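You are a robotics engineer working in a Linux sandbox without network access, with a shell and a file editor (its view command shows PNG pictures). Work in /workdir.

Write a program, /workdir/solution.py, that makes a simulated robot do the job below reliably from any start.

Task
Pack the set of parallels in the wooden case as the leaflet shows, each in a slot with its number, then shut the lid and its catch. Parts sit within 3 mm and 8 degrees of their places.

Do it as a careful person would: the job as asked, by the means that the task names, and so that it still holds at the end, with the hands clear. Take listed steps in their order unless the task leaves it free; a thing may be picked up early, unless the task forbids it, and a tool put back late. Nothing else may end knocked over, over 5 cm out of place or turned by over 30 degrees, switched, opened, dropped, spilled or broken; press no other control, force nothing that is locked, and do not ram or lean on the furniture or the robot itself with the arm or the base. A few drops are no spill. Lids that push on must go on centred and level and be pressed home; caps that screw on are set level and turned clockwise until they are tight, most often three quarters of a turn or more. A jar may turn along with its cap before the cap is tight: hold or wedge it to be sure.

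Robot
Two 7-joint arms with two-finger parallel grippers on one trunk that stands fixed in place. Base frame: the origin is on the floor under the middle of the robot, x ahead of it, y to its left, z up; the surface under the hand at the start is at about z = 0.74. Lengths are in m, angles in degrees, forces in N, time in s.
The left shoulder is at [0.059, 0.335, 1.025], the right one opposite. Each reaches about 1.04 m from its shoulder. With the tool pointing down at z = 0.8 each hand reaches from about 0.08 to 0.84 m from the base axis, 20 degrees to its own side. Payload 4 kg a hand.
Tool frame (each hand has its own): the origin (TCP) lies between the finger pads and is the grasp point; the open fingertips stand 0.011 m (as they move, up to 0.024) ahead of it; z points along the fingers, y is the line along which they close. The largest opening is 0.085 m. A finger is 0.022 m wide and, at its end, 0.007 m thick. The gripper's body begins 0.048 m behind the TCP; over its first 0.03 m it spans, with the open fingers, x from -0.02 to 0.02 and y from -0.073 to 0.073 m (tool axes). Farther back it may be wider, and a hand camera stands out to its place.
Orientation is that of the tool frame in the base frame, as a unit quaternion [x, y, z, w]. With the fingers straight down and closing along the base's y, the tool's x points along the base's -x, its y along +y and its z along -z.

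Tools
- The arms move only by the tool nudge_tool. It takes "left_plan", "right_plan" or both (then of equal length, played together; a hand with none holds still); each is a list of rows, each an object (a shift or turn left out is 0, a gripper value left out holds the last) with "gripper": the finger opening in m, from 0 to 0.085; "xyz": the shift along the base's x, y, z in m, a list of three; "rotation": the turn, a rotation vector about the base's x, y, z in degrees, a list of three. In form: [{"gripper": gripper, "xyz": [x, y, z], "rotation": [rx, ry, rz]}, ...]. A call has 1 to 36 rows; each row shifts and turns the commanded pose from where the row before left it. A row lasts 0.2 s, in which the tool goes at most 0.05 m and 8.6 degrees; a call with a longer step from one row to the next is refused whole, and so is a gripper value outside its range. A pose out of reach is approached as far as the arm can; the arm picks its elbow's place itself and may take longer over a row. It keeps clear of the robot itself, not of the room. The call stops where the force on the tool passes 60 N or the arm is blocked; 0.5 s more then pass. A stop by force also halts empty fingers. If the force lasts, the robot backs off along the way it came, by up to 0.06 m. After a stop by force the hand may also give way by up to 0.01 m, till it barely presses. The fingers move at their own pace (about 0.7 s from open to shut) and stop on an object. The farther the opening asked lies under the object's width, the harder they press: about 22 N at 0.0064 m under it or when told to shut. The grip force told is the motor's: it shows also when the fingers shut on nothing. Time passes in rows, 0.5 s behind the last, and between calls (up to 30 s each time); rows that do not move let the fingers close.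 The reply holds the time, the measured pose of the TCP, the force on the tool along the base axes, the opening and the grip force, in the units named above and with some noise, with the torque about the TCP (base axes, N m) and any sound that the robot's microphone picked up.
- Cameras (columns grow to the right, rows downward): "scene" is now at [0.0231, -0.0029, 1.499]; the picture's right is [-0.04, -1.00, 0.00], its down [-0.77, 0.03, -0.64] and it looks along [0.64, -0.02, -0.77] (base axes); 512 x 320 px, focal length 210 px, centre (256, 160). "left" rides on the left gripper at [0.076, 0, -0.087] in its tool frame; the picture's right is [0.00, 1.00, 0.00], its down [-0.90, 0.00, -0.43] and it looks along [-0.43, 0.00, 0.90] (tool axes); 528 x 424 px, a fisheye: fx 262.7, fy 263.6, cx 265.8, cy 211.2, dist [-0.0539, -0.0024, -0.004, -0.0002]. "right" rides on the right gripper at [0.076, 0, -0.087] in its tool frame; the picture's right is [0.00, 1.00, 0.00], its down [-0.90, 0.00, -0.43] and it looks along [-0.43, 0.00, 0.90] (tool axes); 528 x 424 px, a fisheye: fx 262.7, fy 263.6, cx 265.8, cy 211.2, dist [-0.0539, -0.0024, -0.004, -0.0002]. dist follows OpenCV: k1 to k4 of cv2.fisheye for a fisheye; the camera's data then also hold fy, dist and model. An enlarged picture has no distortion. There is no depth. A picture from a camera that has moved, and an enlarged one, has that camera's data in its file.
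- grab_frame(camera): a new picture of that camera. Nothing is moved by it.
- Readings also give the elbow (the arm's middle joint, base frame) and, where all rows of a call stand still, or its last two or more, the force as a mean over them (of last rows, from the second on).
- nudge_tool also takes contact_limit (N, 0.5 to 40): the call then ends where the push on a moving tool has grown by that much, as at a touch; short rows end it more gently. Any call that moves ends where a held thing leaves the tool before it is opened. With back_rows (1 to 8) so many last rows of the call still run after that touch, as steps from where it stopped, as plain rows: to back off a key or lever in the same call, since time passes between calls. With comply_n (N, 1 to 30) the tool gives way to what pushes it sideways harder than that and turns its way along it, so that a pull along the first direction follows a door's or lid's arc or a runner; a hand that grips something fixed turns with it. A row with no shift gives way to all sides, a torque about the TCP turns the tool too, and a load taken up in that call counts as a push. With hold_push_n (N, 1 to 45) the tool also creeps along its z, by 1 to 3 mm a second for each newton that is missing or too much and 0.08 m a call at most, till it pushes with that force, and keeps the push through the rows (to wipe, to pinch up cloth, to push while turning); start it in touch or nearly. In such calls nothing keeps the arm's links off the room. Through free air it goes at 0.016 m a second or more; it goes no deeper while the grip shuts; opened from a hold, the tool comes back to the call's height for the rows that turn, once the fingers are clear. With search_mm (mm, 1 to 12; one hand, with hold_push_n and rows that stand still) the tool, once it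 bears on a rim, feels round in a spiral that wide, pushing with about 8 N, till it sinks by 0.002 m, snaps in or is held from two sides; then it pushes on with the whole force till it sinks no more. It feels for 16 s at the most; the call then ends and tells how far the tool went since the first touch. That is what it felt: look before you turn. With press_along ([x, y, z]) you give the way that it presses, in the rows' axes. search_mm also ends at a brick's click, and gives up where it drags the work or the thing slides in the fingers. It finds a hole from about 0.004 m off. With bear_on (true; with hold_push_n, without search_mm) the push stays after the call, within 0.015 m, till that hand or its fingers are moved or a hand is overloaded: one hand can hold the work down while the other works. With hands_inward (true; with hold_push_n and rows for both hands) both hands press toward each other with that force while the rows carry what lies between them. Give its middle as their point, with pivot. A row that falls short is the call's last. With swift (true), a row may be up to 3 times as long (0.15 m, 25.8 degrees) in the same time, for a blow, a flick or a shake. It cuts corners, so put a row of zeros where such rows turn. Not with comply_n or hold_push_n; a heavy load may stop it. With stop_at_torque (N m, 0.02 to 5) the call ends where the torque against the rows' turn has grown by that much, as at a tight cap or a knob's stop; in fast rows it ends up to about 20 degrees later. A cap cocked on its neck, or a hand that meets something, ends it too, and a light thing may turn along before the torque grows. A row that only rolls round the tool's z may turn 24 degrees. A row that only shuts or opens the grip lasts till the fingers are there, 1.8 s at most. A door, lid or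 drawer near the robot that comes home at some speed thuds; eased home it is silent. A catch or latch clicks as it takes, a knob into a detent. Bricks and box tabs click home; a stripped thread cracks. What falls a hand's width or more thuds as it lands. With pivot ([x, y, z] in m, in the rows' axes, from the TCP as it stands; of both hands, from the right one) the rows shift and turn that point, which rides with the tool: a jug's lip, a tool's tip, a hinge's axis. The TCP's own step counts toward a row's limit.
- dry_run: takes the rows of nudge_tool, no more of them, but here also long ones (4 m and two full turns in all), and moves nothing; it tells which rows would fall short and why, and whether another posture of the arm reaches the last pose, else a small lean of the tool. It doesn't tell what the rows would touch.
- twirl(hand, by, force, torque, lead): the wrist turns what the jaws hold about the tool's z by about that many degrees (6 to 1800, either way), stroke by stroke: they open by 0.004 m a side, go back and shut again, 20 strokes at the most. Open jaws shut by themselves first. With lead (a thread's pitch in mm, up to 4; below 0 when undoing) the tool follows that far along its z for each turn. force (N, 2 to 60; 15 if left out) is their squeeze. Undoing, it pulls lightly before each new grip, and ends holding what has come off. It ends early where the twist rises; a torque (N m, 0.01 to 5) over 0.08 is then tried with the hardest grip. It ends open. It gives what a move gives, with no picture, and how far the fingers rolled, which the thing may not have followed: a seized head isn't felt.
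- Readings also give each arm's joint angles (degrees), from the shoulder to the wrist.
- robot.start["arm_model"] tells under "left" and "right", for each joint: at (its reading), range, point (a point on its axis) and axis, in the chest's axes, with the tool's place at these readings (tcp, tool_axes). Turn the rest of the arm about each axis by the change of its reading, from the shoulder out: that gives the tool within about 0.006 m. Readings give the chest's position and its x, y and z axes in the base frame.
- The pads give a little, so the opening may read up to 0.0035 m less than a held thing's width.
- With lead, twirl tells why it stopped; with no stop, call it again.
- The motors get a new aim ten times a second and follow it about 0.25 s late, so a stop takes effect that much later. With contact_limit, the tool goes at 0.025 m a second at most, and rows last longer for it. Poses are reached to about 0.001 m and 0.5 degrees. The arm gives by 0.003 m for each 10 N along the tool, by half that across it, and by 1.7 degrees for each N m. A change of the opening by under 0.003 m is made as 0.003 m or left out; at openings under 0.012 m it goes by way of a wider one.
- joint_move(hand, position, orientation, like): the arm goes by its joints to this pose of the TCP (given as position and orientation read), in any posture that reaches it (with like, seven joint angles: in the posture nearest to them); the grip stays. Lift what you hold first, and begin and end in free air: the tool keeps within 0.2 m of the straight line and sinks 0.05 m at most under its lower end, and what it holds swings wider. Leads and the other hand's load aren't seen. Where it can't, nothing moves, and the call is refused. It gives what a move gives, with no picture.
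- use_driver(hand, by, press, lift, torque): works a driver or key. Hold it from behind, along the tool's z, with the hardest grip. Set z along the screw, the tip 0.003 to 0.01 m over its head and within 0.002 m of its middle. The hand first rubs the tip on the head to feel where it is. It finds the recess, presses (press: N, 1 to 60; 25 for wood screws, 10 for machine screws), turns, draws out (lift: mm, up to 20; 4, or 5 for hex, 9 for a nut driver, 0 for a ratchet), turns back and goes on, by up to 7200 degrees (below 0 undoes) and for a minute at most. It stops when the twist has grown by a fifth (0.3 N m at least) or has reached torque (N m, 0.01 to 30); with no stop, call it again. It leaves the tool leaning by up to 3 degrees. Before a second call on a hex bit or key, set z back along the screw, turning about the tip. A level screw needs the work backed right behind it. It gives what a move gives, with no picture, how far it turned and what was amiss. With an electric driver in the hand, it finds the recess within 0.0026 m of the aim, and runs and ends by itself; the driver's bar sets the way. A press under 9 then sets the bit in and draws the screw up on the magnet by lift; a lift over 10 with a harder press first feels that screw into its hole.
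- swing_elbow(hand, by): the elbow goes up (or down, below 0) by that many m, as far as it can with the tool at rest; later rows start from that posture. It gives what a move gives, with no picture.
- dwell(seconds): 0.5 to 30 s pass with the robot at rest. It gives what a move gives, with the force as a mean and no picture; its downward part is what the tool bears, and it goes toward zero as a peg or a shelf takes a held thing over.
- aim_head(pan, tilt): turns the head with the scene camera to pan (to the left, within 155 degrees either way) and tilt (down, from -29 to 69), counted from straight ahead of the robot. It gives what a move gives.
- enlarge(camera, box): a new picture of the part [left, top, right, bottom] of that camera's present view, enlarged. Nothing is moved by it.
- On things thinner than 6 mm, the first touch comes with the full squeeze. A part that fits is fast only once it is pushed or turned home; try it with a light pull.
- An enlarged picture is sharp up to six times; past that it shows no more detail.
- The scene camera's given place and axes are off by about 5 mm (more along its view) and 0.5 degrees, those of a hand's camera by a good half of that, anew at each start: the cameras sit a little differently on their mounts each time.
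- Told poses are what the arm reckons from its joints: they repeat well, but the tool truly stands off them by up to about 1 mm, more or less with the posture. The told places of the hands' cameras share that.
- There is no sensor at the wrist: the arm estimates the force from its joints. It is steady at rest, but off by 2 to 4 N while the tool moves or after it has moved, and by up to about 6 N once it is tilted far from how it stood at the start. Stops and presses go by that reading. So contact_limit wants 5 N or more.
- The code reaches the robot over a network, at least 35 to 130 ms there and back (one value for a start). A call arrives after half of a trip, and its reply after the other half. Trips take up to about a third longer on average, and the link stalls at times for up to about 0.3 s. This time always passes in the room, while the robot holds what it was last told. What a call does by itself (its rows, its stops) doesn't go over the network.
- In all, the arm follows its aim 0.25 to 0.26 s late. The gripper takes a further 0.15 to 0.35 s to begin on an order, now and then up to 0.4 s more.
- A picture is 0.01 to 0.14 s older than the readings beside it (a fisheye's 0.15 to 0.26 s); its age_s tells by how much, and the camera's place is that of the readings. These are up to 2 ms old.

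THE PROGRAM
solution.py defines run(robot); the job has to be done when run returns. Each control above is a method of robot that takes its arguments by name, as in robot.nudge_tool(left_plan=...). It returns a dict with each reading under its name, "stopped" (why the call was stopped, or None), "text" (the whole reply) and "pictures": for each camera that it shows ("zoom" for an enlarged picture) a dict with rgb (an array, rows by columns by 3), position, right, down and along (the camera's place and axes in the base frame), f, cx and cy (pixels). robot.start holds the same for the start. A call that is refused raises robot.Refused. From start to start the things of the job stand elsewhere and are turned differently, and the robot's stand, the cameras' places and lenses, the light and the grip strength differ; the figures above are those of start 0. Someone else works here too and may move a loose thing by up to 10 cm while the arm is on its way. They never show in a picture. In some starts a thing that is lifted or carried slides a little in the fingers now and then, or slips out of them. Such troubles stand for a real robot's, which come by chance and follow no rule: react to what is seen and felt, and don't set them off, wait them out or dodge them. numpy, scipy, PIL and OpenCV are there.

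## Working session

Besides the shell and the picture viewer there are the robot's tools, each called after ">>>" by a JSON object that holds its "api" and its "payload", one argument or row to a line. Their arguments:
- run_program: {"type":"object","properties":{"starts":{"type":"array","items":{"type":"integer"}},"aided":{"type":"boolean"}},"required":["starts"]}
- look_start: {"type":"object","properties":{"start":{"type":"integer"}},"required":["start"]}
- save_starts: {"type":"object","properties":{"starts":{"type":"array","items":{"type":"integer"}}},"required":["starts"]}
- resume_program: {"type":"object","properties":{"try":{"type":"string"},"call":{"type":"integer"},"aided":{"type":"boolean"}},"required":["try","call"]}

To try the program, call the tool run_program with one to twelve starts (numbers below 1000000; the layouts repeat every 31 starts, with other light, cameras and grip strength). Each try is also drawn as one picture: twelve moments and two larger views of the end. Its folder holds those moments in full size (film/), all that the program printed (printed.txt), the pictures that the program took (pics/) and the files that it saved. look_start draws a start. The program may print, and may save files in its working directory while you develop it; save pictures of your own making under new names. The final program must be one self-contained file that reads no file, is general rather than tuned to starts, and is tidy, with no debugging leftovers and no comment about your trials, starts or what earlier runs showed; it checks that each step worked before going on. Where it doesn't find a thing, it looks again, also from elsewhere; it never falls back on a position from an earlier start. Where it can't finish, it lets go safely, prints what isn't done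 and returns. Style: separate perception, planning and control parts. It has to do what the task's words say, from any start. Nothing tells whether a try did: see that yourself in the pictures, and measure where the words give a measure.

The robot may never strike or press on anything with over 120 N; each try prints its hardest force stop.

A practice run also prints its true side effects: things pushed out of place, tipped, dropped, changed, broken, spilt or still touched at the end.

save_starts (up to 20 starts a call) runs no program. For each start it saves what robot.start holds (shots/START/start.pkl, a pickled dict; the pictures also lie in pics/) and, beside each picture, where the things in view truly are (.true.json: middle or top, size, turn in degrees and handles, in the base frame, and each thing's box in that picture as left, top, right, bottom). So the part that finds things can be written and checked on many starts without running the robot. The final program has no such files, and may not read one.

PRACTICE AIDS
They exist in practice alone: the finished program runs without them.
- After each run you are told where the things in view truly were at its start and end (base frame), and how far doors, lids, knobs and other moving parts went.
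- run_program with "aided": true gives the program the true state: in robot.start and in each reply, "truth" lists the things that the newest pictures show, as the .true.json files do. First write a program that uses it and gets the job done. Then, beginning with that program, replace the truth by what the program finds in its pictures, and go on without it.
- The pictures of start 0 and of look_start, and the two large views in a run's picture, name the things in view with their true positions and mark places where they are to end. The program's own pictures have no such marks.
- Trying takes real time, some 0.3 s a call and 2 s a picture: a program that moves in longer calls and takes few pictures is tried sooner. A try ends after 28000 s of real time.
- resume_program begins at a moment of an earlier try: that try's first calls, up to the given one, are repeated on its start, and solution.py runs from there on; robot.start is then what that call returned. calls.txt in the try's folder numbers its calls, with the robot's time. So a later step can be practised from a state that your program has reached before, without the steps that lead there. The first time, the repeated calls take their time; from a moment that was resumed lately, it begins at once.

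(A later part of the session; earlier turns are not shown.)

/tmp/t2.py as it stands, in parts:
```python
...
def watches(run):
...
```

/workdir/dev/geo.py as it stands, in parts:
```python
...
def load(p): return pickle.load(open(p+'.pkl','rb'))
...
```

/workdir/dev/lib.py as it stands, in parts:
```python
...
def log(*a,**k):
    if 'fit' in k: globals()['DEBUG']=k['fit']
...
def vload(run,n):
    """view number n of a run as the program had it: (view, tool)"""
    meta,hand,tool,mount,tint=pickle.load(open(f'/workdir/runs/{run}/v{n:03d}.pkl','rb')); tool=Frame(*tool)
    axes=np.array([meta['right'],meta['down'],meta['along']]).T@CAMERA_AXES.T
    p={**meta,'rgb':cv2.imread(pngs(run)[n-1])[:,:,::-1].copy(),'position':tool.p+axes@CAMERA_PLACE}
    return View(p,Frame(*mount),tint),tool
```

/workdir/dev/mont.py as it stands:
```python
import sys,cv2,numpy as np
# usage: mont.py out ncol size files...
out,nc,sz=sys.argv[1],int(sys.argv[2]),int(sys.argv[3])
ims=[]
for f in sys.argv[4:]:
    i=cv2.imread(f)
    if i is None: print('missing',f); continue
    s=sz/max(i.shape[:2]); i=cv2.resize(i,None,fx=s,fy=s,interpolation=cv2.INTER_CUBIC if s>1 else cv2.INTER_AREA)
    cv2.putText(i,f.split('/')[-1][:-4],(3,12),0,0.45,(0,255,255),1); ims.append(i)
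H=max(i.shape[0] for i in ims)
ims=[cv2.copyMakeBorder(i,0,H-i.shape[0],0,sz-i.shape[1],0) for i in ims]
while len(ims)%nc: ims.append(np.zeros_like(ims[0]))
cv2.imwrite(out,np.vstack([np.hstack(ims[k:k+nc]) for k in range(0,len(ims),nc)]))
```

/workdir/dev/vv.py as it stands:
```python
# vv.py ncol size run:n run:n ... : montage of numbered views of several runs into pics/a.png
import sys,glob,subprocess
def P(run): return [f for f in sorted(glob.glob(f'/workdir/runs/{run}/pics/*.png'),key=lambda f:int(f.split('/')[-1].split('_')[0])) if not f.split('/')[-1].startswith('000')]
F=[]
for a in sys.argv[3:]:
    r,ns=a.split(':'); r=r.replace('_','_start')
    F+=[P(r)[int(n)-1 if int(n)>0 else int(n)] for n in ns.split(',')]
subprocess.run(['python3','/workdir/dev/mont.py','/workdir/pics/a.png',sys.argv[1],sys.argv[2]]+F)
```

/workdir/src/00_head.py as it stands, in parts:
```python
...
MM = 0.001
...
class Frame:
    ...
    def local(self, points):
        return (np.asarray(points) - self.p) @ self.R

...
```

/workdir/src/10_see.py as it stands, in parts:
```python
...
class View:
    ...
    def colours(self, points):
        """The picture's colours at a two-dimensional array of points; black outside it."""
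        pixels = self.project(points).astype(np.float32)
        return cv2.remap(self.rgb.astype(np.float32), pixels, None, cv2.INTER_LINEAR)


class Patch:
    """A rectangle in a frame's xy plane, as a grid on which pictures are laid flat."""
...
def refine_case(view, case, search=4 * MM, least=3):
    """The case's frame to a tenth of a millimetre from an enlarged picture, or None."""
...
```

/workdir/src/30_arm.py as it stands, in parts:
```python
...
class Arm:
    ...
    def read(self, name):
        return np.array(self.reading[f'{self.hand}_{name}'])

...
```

View /workdir/pics/a.png

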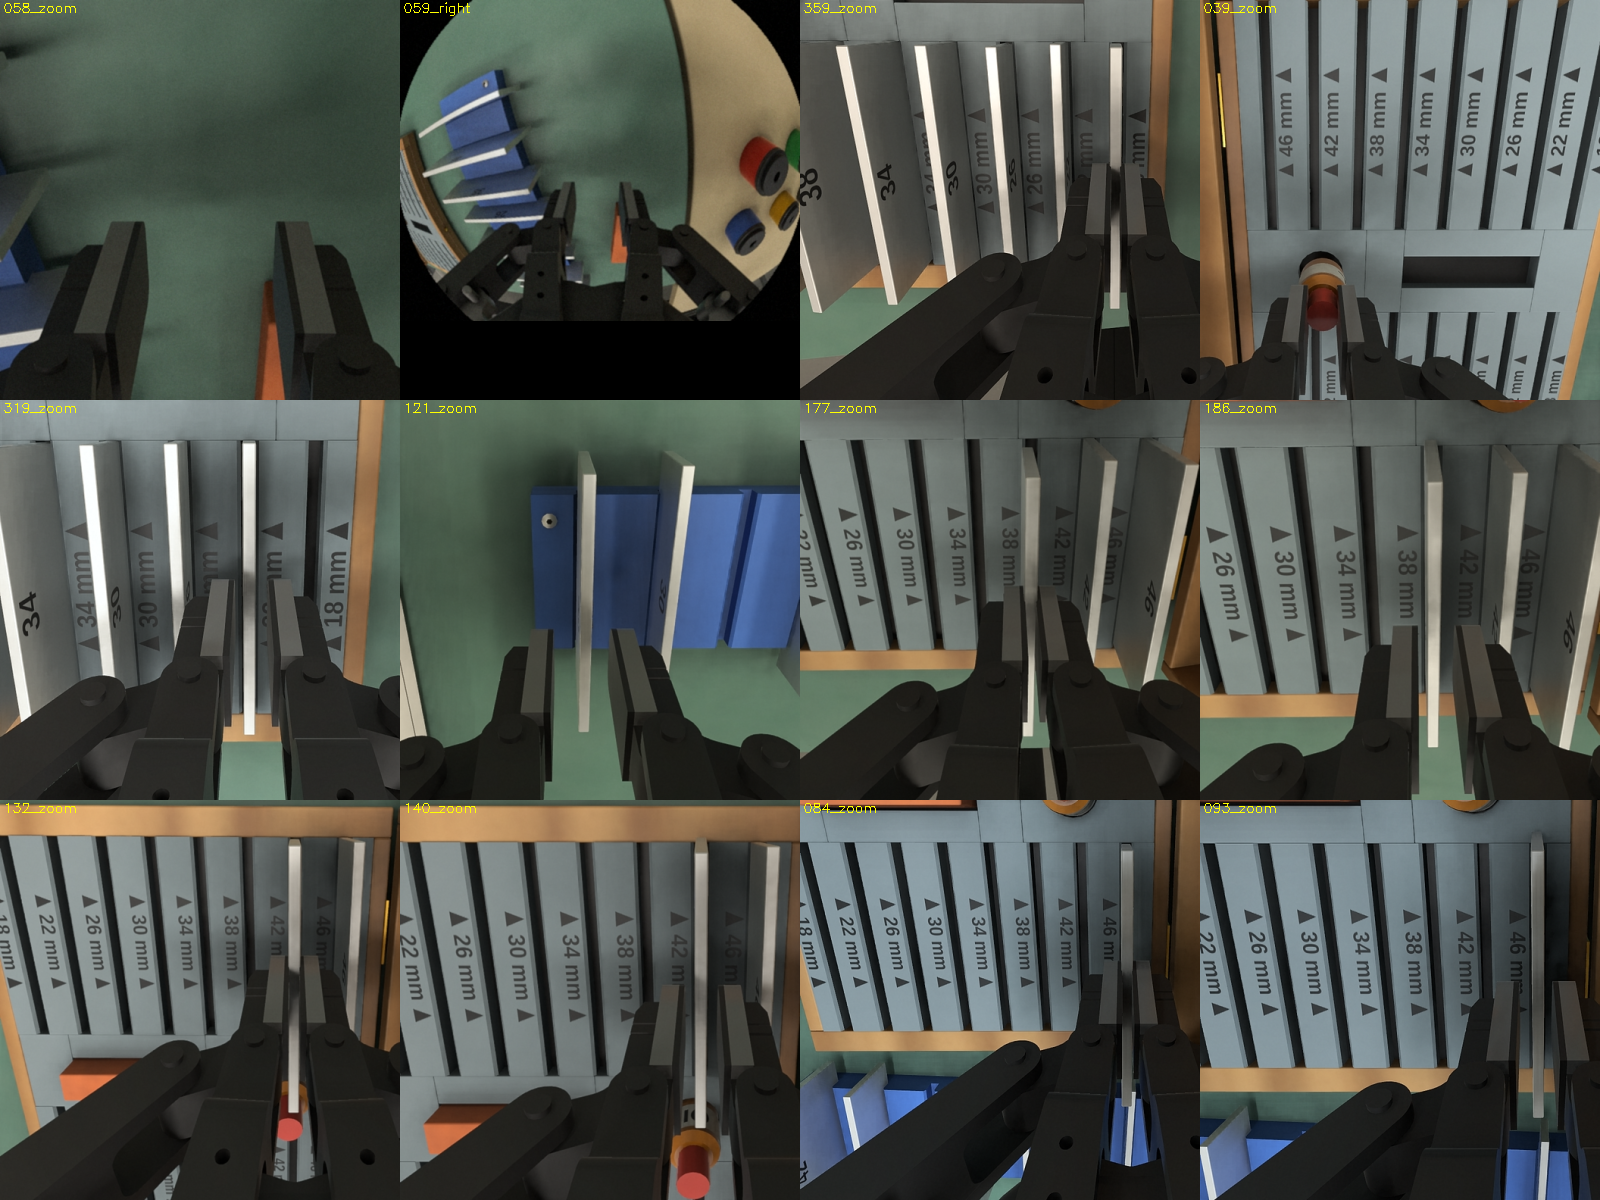

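```bash
cd /workdir; python3 dev/vv.py 3 528 013_36:39,40,50 013_51:75,76 013_45:71 ; grep -n "TROUBLE" runs/013_start36/log.txt runs/013_start51/log.txt | cut -c150-260; python3 - <<'E'
import pickle,glob,numpy as np
for f in sorted(glob.glob('/workdir/shots/*/start.pkl'),key=lambda f:int(f.split('/')[-2])):
    s=pickle.load(open(f,'rb')); l,r=np.array(s['left_joint angles']),np.array(s['right_joint angles'])
    if max(abs(l[0]),abs(r[0]))>60 or min(l[1],r[1])<0 or max(abs(l[2]),abs(r[2]))>60: print(f.split('/')[-2],l,r)
print(len(glob.glob('/workdir/shots/*/start.pkl')))
E
head -c 900 runs/013_start42/log.txt; cat runs/013_start42/calls.txt
```

```text
e commanded pose is now the measured one [ 0.7103 -0.317   0.8807] 0.0
 commanded pose is now the measured one [0.6616 0.1583 0.8333] 0.0
2 [-11.3  29.  -41.9  86.7  19.9  71.9 146.8] [-26.7  33.6 -62.4  91.   30.6  74.3 139.8]
6 [-23.3  36.1 -68.6  81.3  33.5  84.8 135.7] [-15.1  31.2 -50.   85.3  24.3  74.7 142.9]
8 [  2.7  26.8 -25.8  77.9  11.6  77.9 151.6] [-39.5  39.7 -82.9  92.3  39.7  83.6 133.5]
15 [-38.4  24.7 -66.2  86.4  22.6  83.6 151.7] [  1.4  21.6 -38.6  83.9  13.5  79.2 139.4]
17 [-38.4  24.8 -67.5  83.9  22.9  86.3 151.2] [ -6.6  18.4 -44.   82.9  12.8  83.6 142.6]
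20 [-34.6  26.8 -83.1  87.   26.5  89.7 132.1] [-31.8  34.2 -69.5  89.9  32.4  78.7 139.1]
21 [-25.9  32.5 -67.1  80.8  29.8  85.8 140.1] [  4.1  22.3 -36.4  83.6  13.3  78.3 138.9]
24 [-27.9  31.2 -68.5  78.9  28.8  88.8 141.9] [-13.6  32.  -49.5  84.6  24.6  74.7 142. ]
25 [-35.1  39.  -77.   83.1  37.9  87.2 139.6] [-13.4  28.7 -49.2  76.8  21.5  84.  145.6]
26 [ -0.6  17.1 -35.9  81.1  10.   84.9 145. ] [  26.2   41.7   66.5   78.   -37.9   84.  -141.7]
27 [132.9 -43.6  76.9  86.1  43.3 101.9 130.4] [ -0.7  30.7 -37.2  73.9  18.2  81.2 144.6]
28 [  5.2  34.1 -35.4  70.7  19.2  80.9 141.2] [-37.3  39.2 -65.6  84.1  35.8  79.5 150.2]
29 [-27.7  40.2 -73.1  88.6  38.8  80.2 131.6] [-22.4  27.9 -53.6  85.6  22.4  78.  147.4]
32 [  4.4  12.2 -22.3  86.1   4.6  82.5 153.1] [-38.8  25.  -83.8  88.8  24.8  88.3 134.9]
35
  16.7 v002 !! left None [] OUT OF REACH [175.5 -51.5  94.7  60.8  65.2  87.9 -58.3]
  16.7 v003 LAY [ 0.406  -0.3555] [0.9895 0.579 ] [array([ 0.6005, -0.194 ,  0.755 ]), array([0.5976, 0.3438, 0.755 ])] [(array([0.7465, 0.1965, 0.74  ]), array([0.775 , 0.5775, 0.74  ])), (array([0.7465, 0.2265, 0.74  ]), array([0.775 , 0.5535, 0.74  ])), (array([0.7465, 0.21  , 0.74  ]), array([0.775 , 0.5775, 0.74  ]))] [('oilstone', array([ 0.5171, -0.2974,  0.76  ])), ('oil bottle', array([0.6622, 0.2234, 0.782 ]))]
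  22.2 v003 !! left None [] OUT OF REACH [175.2 -51.7  95.   61.1  64.7  87.4 -60.6]
  22.2 v003 TROUBLE the left arm was stopped on its way: None
1 6.8 s nudge_tool
2 6.9 s grab_frame
3 13.5 s nudge_tool
4 13.6 s grab_frame
5 16.7 s nudge_tool
6 16.8 s grab_frame
7 20.6 s nudge_tool
8 21.4 s swing_elbow
9 22.2 s nudge_tool
```

View /workdir/pics/a.png

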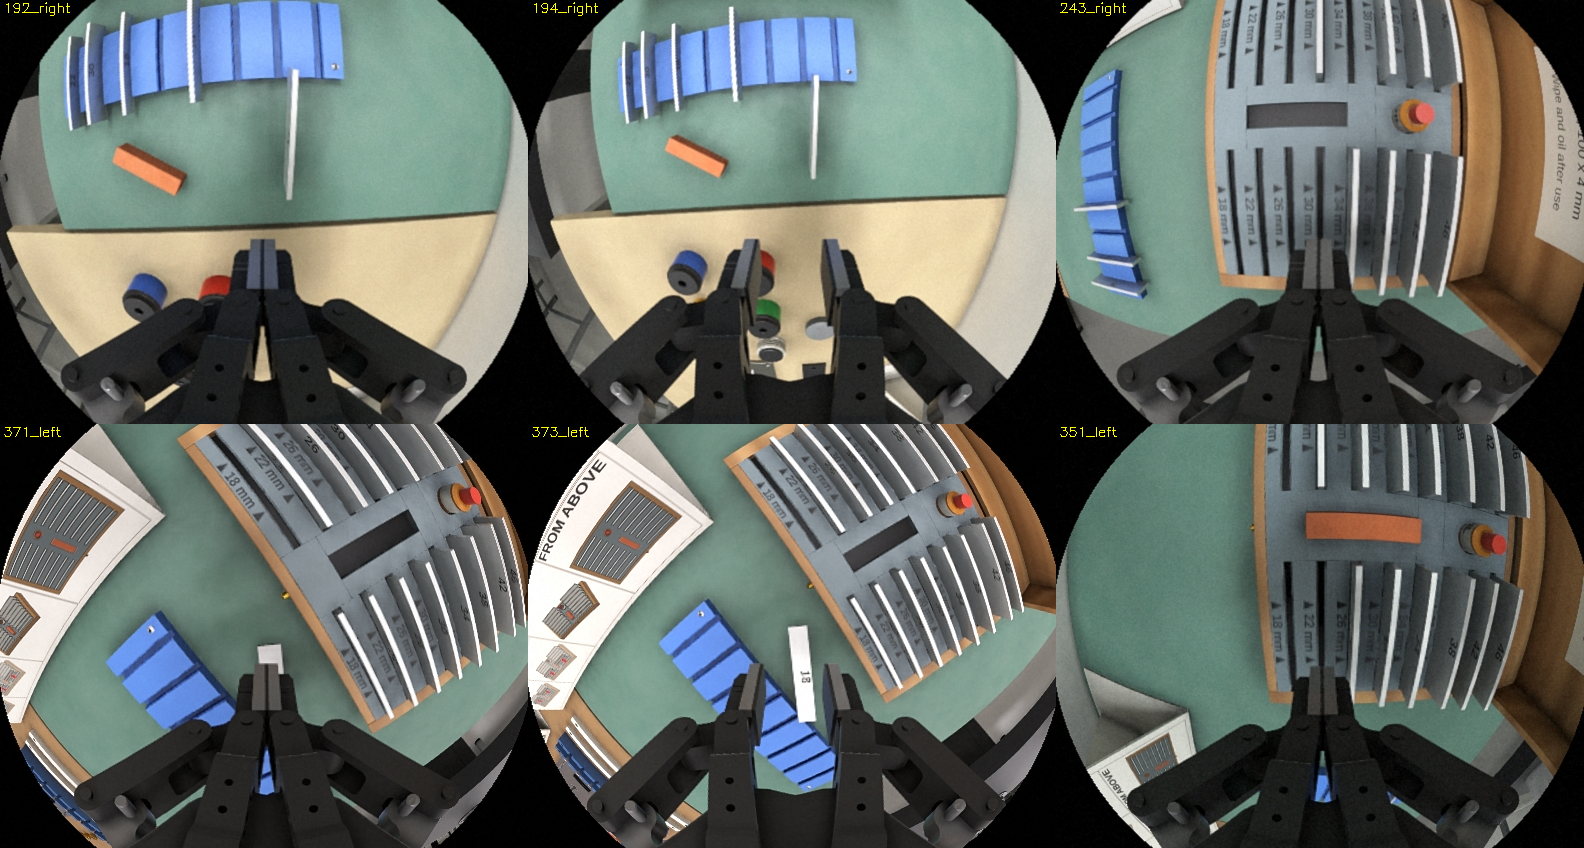

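```bash
cd /workdir
cp -r src /tmp/src_013
cat > /tmp/t8.py <<'E'
exec(open('/tmp/t2.py').read().split("if __name__")[0])
run='013_start40'
case=next(watches(run))[3]
ims=[]
for n in (4,6):
    v,tool=vload(run,n)
    meta=vload(run,12 if n==4 else 16)[0]
    c=refine_case(v,case,6*MM)
    P=Patch(c,(0.15,0.11),0.2*MM); f=v.colours(P.points)
    ims.append(f[::-1,:,::-1])
    g=np.log(f+20)
    for name,prof,ax in (('x',g[550-300:550+300].mean(0),P.xy[0,:,0]),('y',g[:,750-500:750+500].mean(1),P.xy[:,0,1]),('ymid',g[:,750+60:750+100].mean(1),P.xy[:,0,1])):
        d=np.linalg.norm(np.gradient(prof,axis=0),axis=1)
        pk=[i for i in range(1,len(d)-1) if d[i]>d[i-1] and d[i]>=d[i+1] and d[i]>0.02 and (abs(ax[i])>(0.11 if name=='x' else 0.068))]
        print(n,name,[(round(ax[i]*1000,1),round(float(d[i]),2)) for i in pk], 'cam',c.local(v.camera.p).round(3))
cv2.imwrite('pics/a.png',ims[0].astype(np.uint8))
E
python3 /tmp/t8.py
```

```text
4 x [(np.float64(-137.2), 0.15), (np.float64(-125.4), 0.04), (np.float64(-124.4), 0.07), (np.float64(124.2), 0.05), (np.float64(137.6), 0.06)] cam [-0.    -0.009  0.197]
4 y [(np.float64(-97.0), 0.07), (np.float64(-90.0), 0.06), (np.float64(-89.2), 0.08), (np.float64(-88.2), 0.06), (np.float64(-83.4), 0.03), (np.float64(-80.0), 0.06), (np.float64(-78.2), 0.29), (np.float64(-74.0), 0.27), (np.float64(70.6), 0.02), (np.float64(74.6), 0.23), (np.float64(76.2), 0.06), (np.float64(78.6), 0.17), (np.float64(80.8), 0.04), (np.float64(90.0), 0.05), (np.float64(98.6), 0.23), (np.float64(100.4), 0.23), (np.float64(105.0), 0.13), (np.float64(106.8), 0.02)] cam [-0.    -0.009  0.197]
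4 ymid [(np.float64(-97.0), 0.08), (np.float64(-90.0), 0.09), (np.float64(-89.2), 0.1), (np.float64(89.8), 0.07), (np.float64(98.4), 0.34), (np.float64(100.2), 0.28), (np.float64(105.0), 0.12), (np.float64(107.0), 0.02)] cam [-0.    -0.009  0.197]
6 x [(np.float64(-137.2), 0.14), (np.float64(-136.0), 0.03), (np.float64(-125.6), 0.03), (np.float64(-124.4), 0.09), (np.float64(125.0), 0.09), (np.float64(134.4), 0.03), (np.float64(134.8), 0.03), (np.float64(137.2), 0.15), (np.float64(139.0), 0.03), (np.float64(141.2), 0.03), (np.float64(142.6), 0.03), (np.float64(144.0), 0.03), (np.float64(144.8), 0.03), (np.float64(145.6), 0.03), (np.float64(146.8), 0.03), (np.float64(147.8), 0.03), (np.float64(149.0), 0.03)] cam [ 0.02  -0.057  0.2  ]
6 y [(np.float64(-97.2), 0.12), (np.float64(-90.2), 0.19), (np.float64(-89.4), 0.21), (np.float64(-88.2), 0.1), (np.float64(-87.4), 0.03), (np.float64(-83.4), 0.04), (np.float64(-80.2), 0.1), (np.float64(-79.6), 0.04), (np.float64(-78.8), 0.43), (np.float64(-78.0), 0.09), (np.float64(-76.6), 0.02), (np.float64(-75.0), 0.04), (np.float64(-74.2), 0.34), (np.float64(-73.0), 0.09), (np.float64(70.2), 0.02), (np.float64(72.2), 0.02), (np.float64(74.0), 0.23), (np.float64(75.2), 0.04), (np.float64(76.8), 0.03), (np.float64(78.2), 0.2), (np.float64(80.4), 0.04), (np.float64(89.6), 0.05), (np.float64(95.8), 0.02), (np.float64(97.4), 0.24), (np.float64(100.4), 0.26), (np.float64(102.0), 0.03), (np.float64(106.2), 0.13), (np.float64(108.0), 0.03)] cam [ 0.02  -0.057  0.2  ]
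6 ymid [(np.float64(-97.0), 0.13), (np.float64(-90.0), 0.23), (np.float64(-89.4), 0.3), (np.float64(89.2), 0.08), (np.float64(90.4), 0.04), (np.float64(91.4), 0.03), (np.float64(95.8), 0.03), (np.float64(97.6), 0.36), (np.float64(100.0), 0.29), (np.float64(102.2), 0.03), (np.float64(106.4), 0.13), (np.float64(108.0), 0.04)] cam [ 0.02  -0.057  0.2  ]
```

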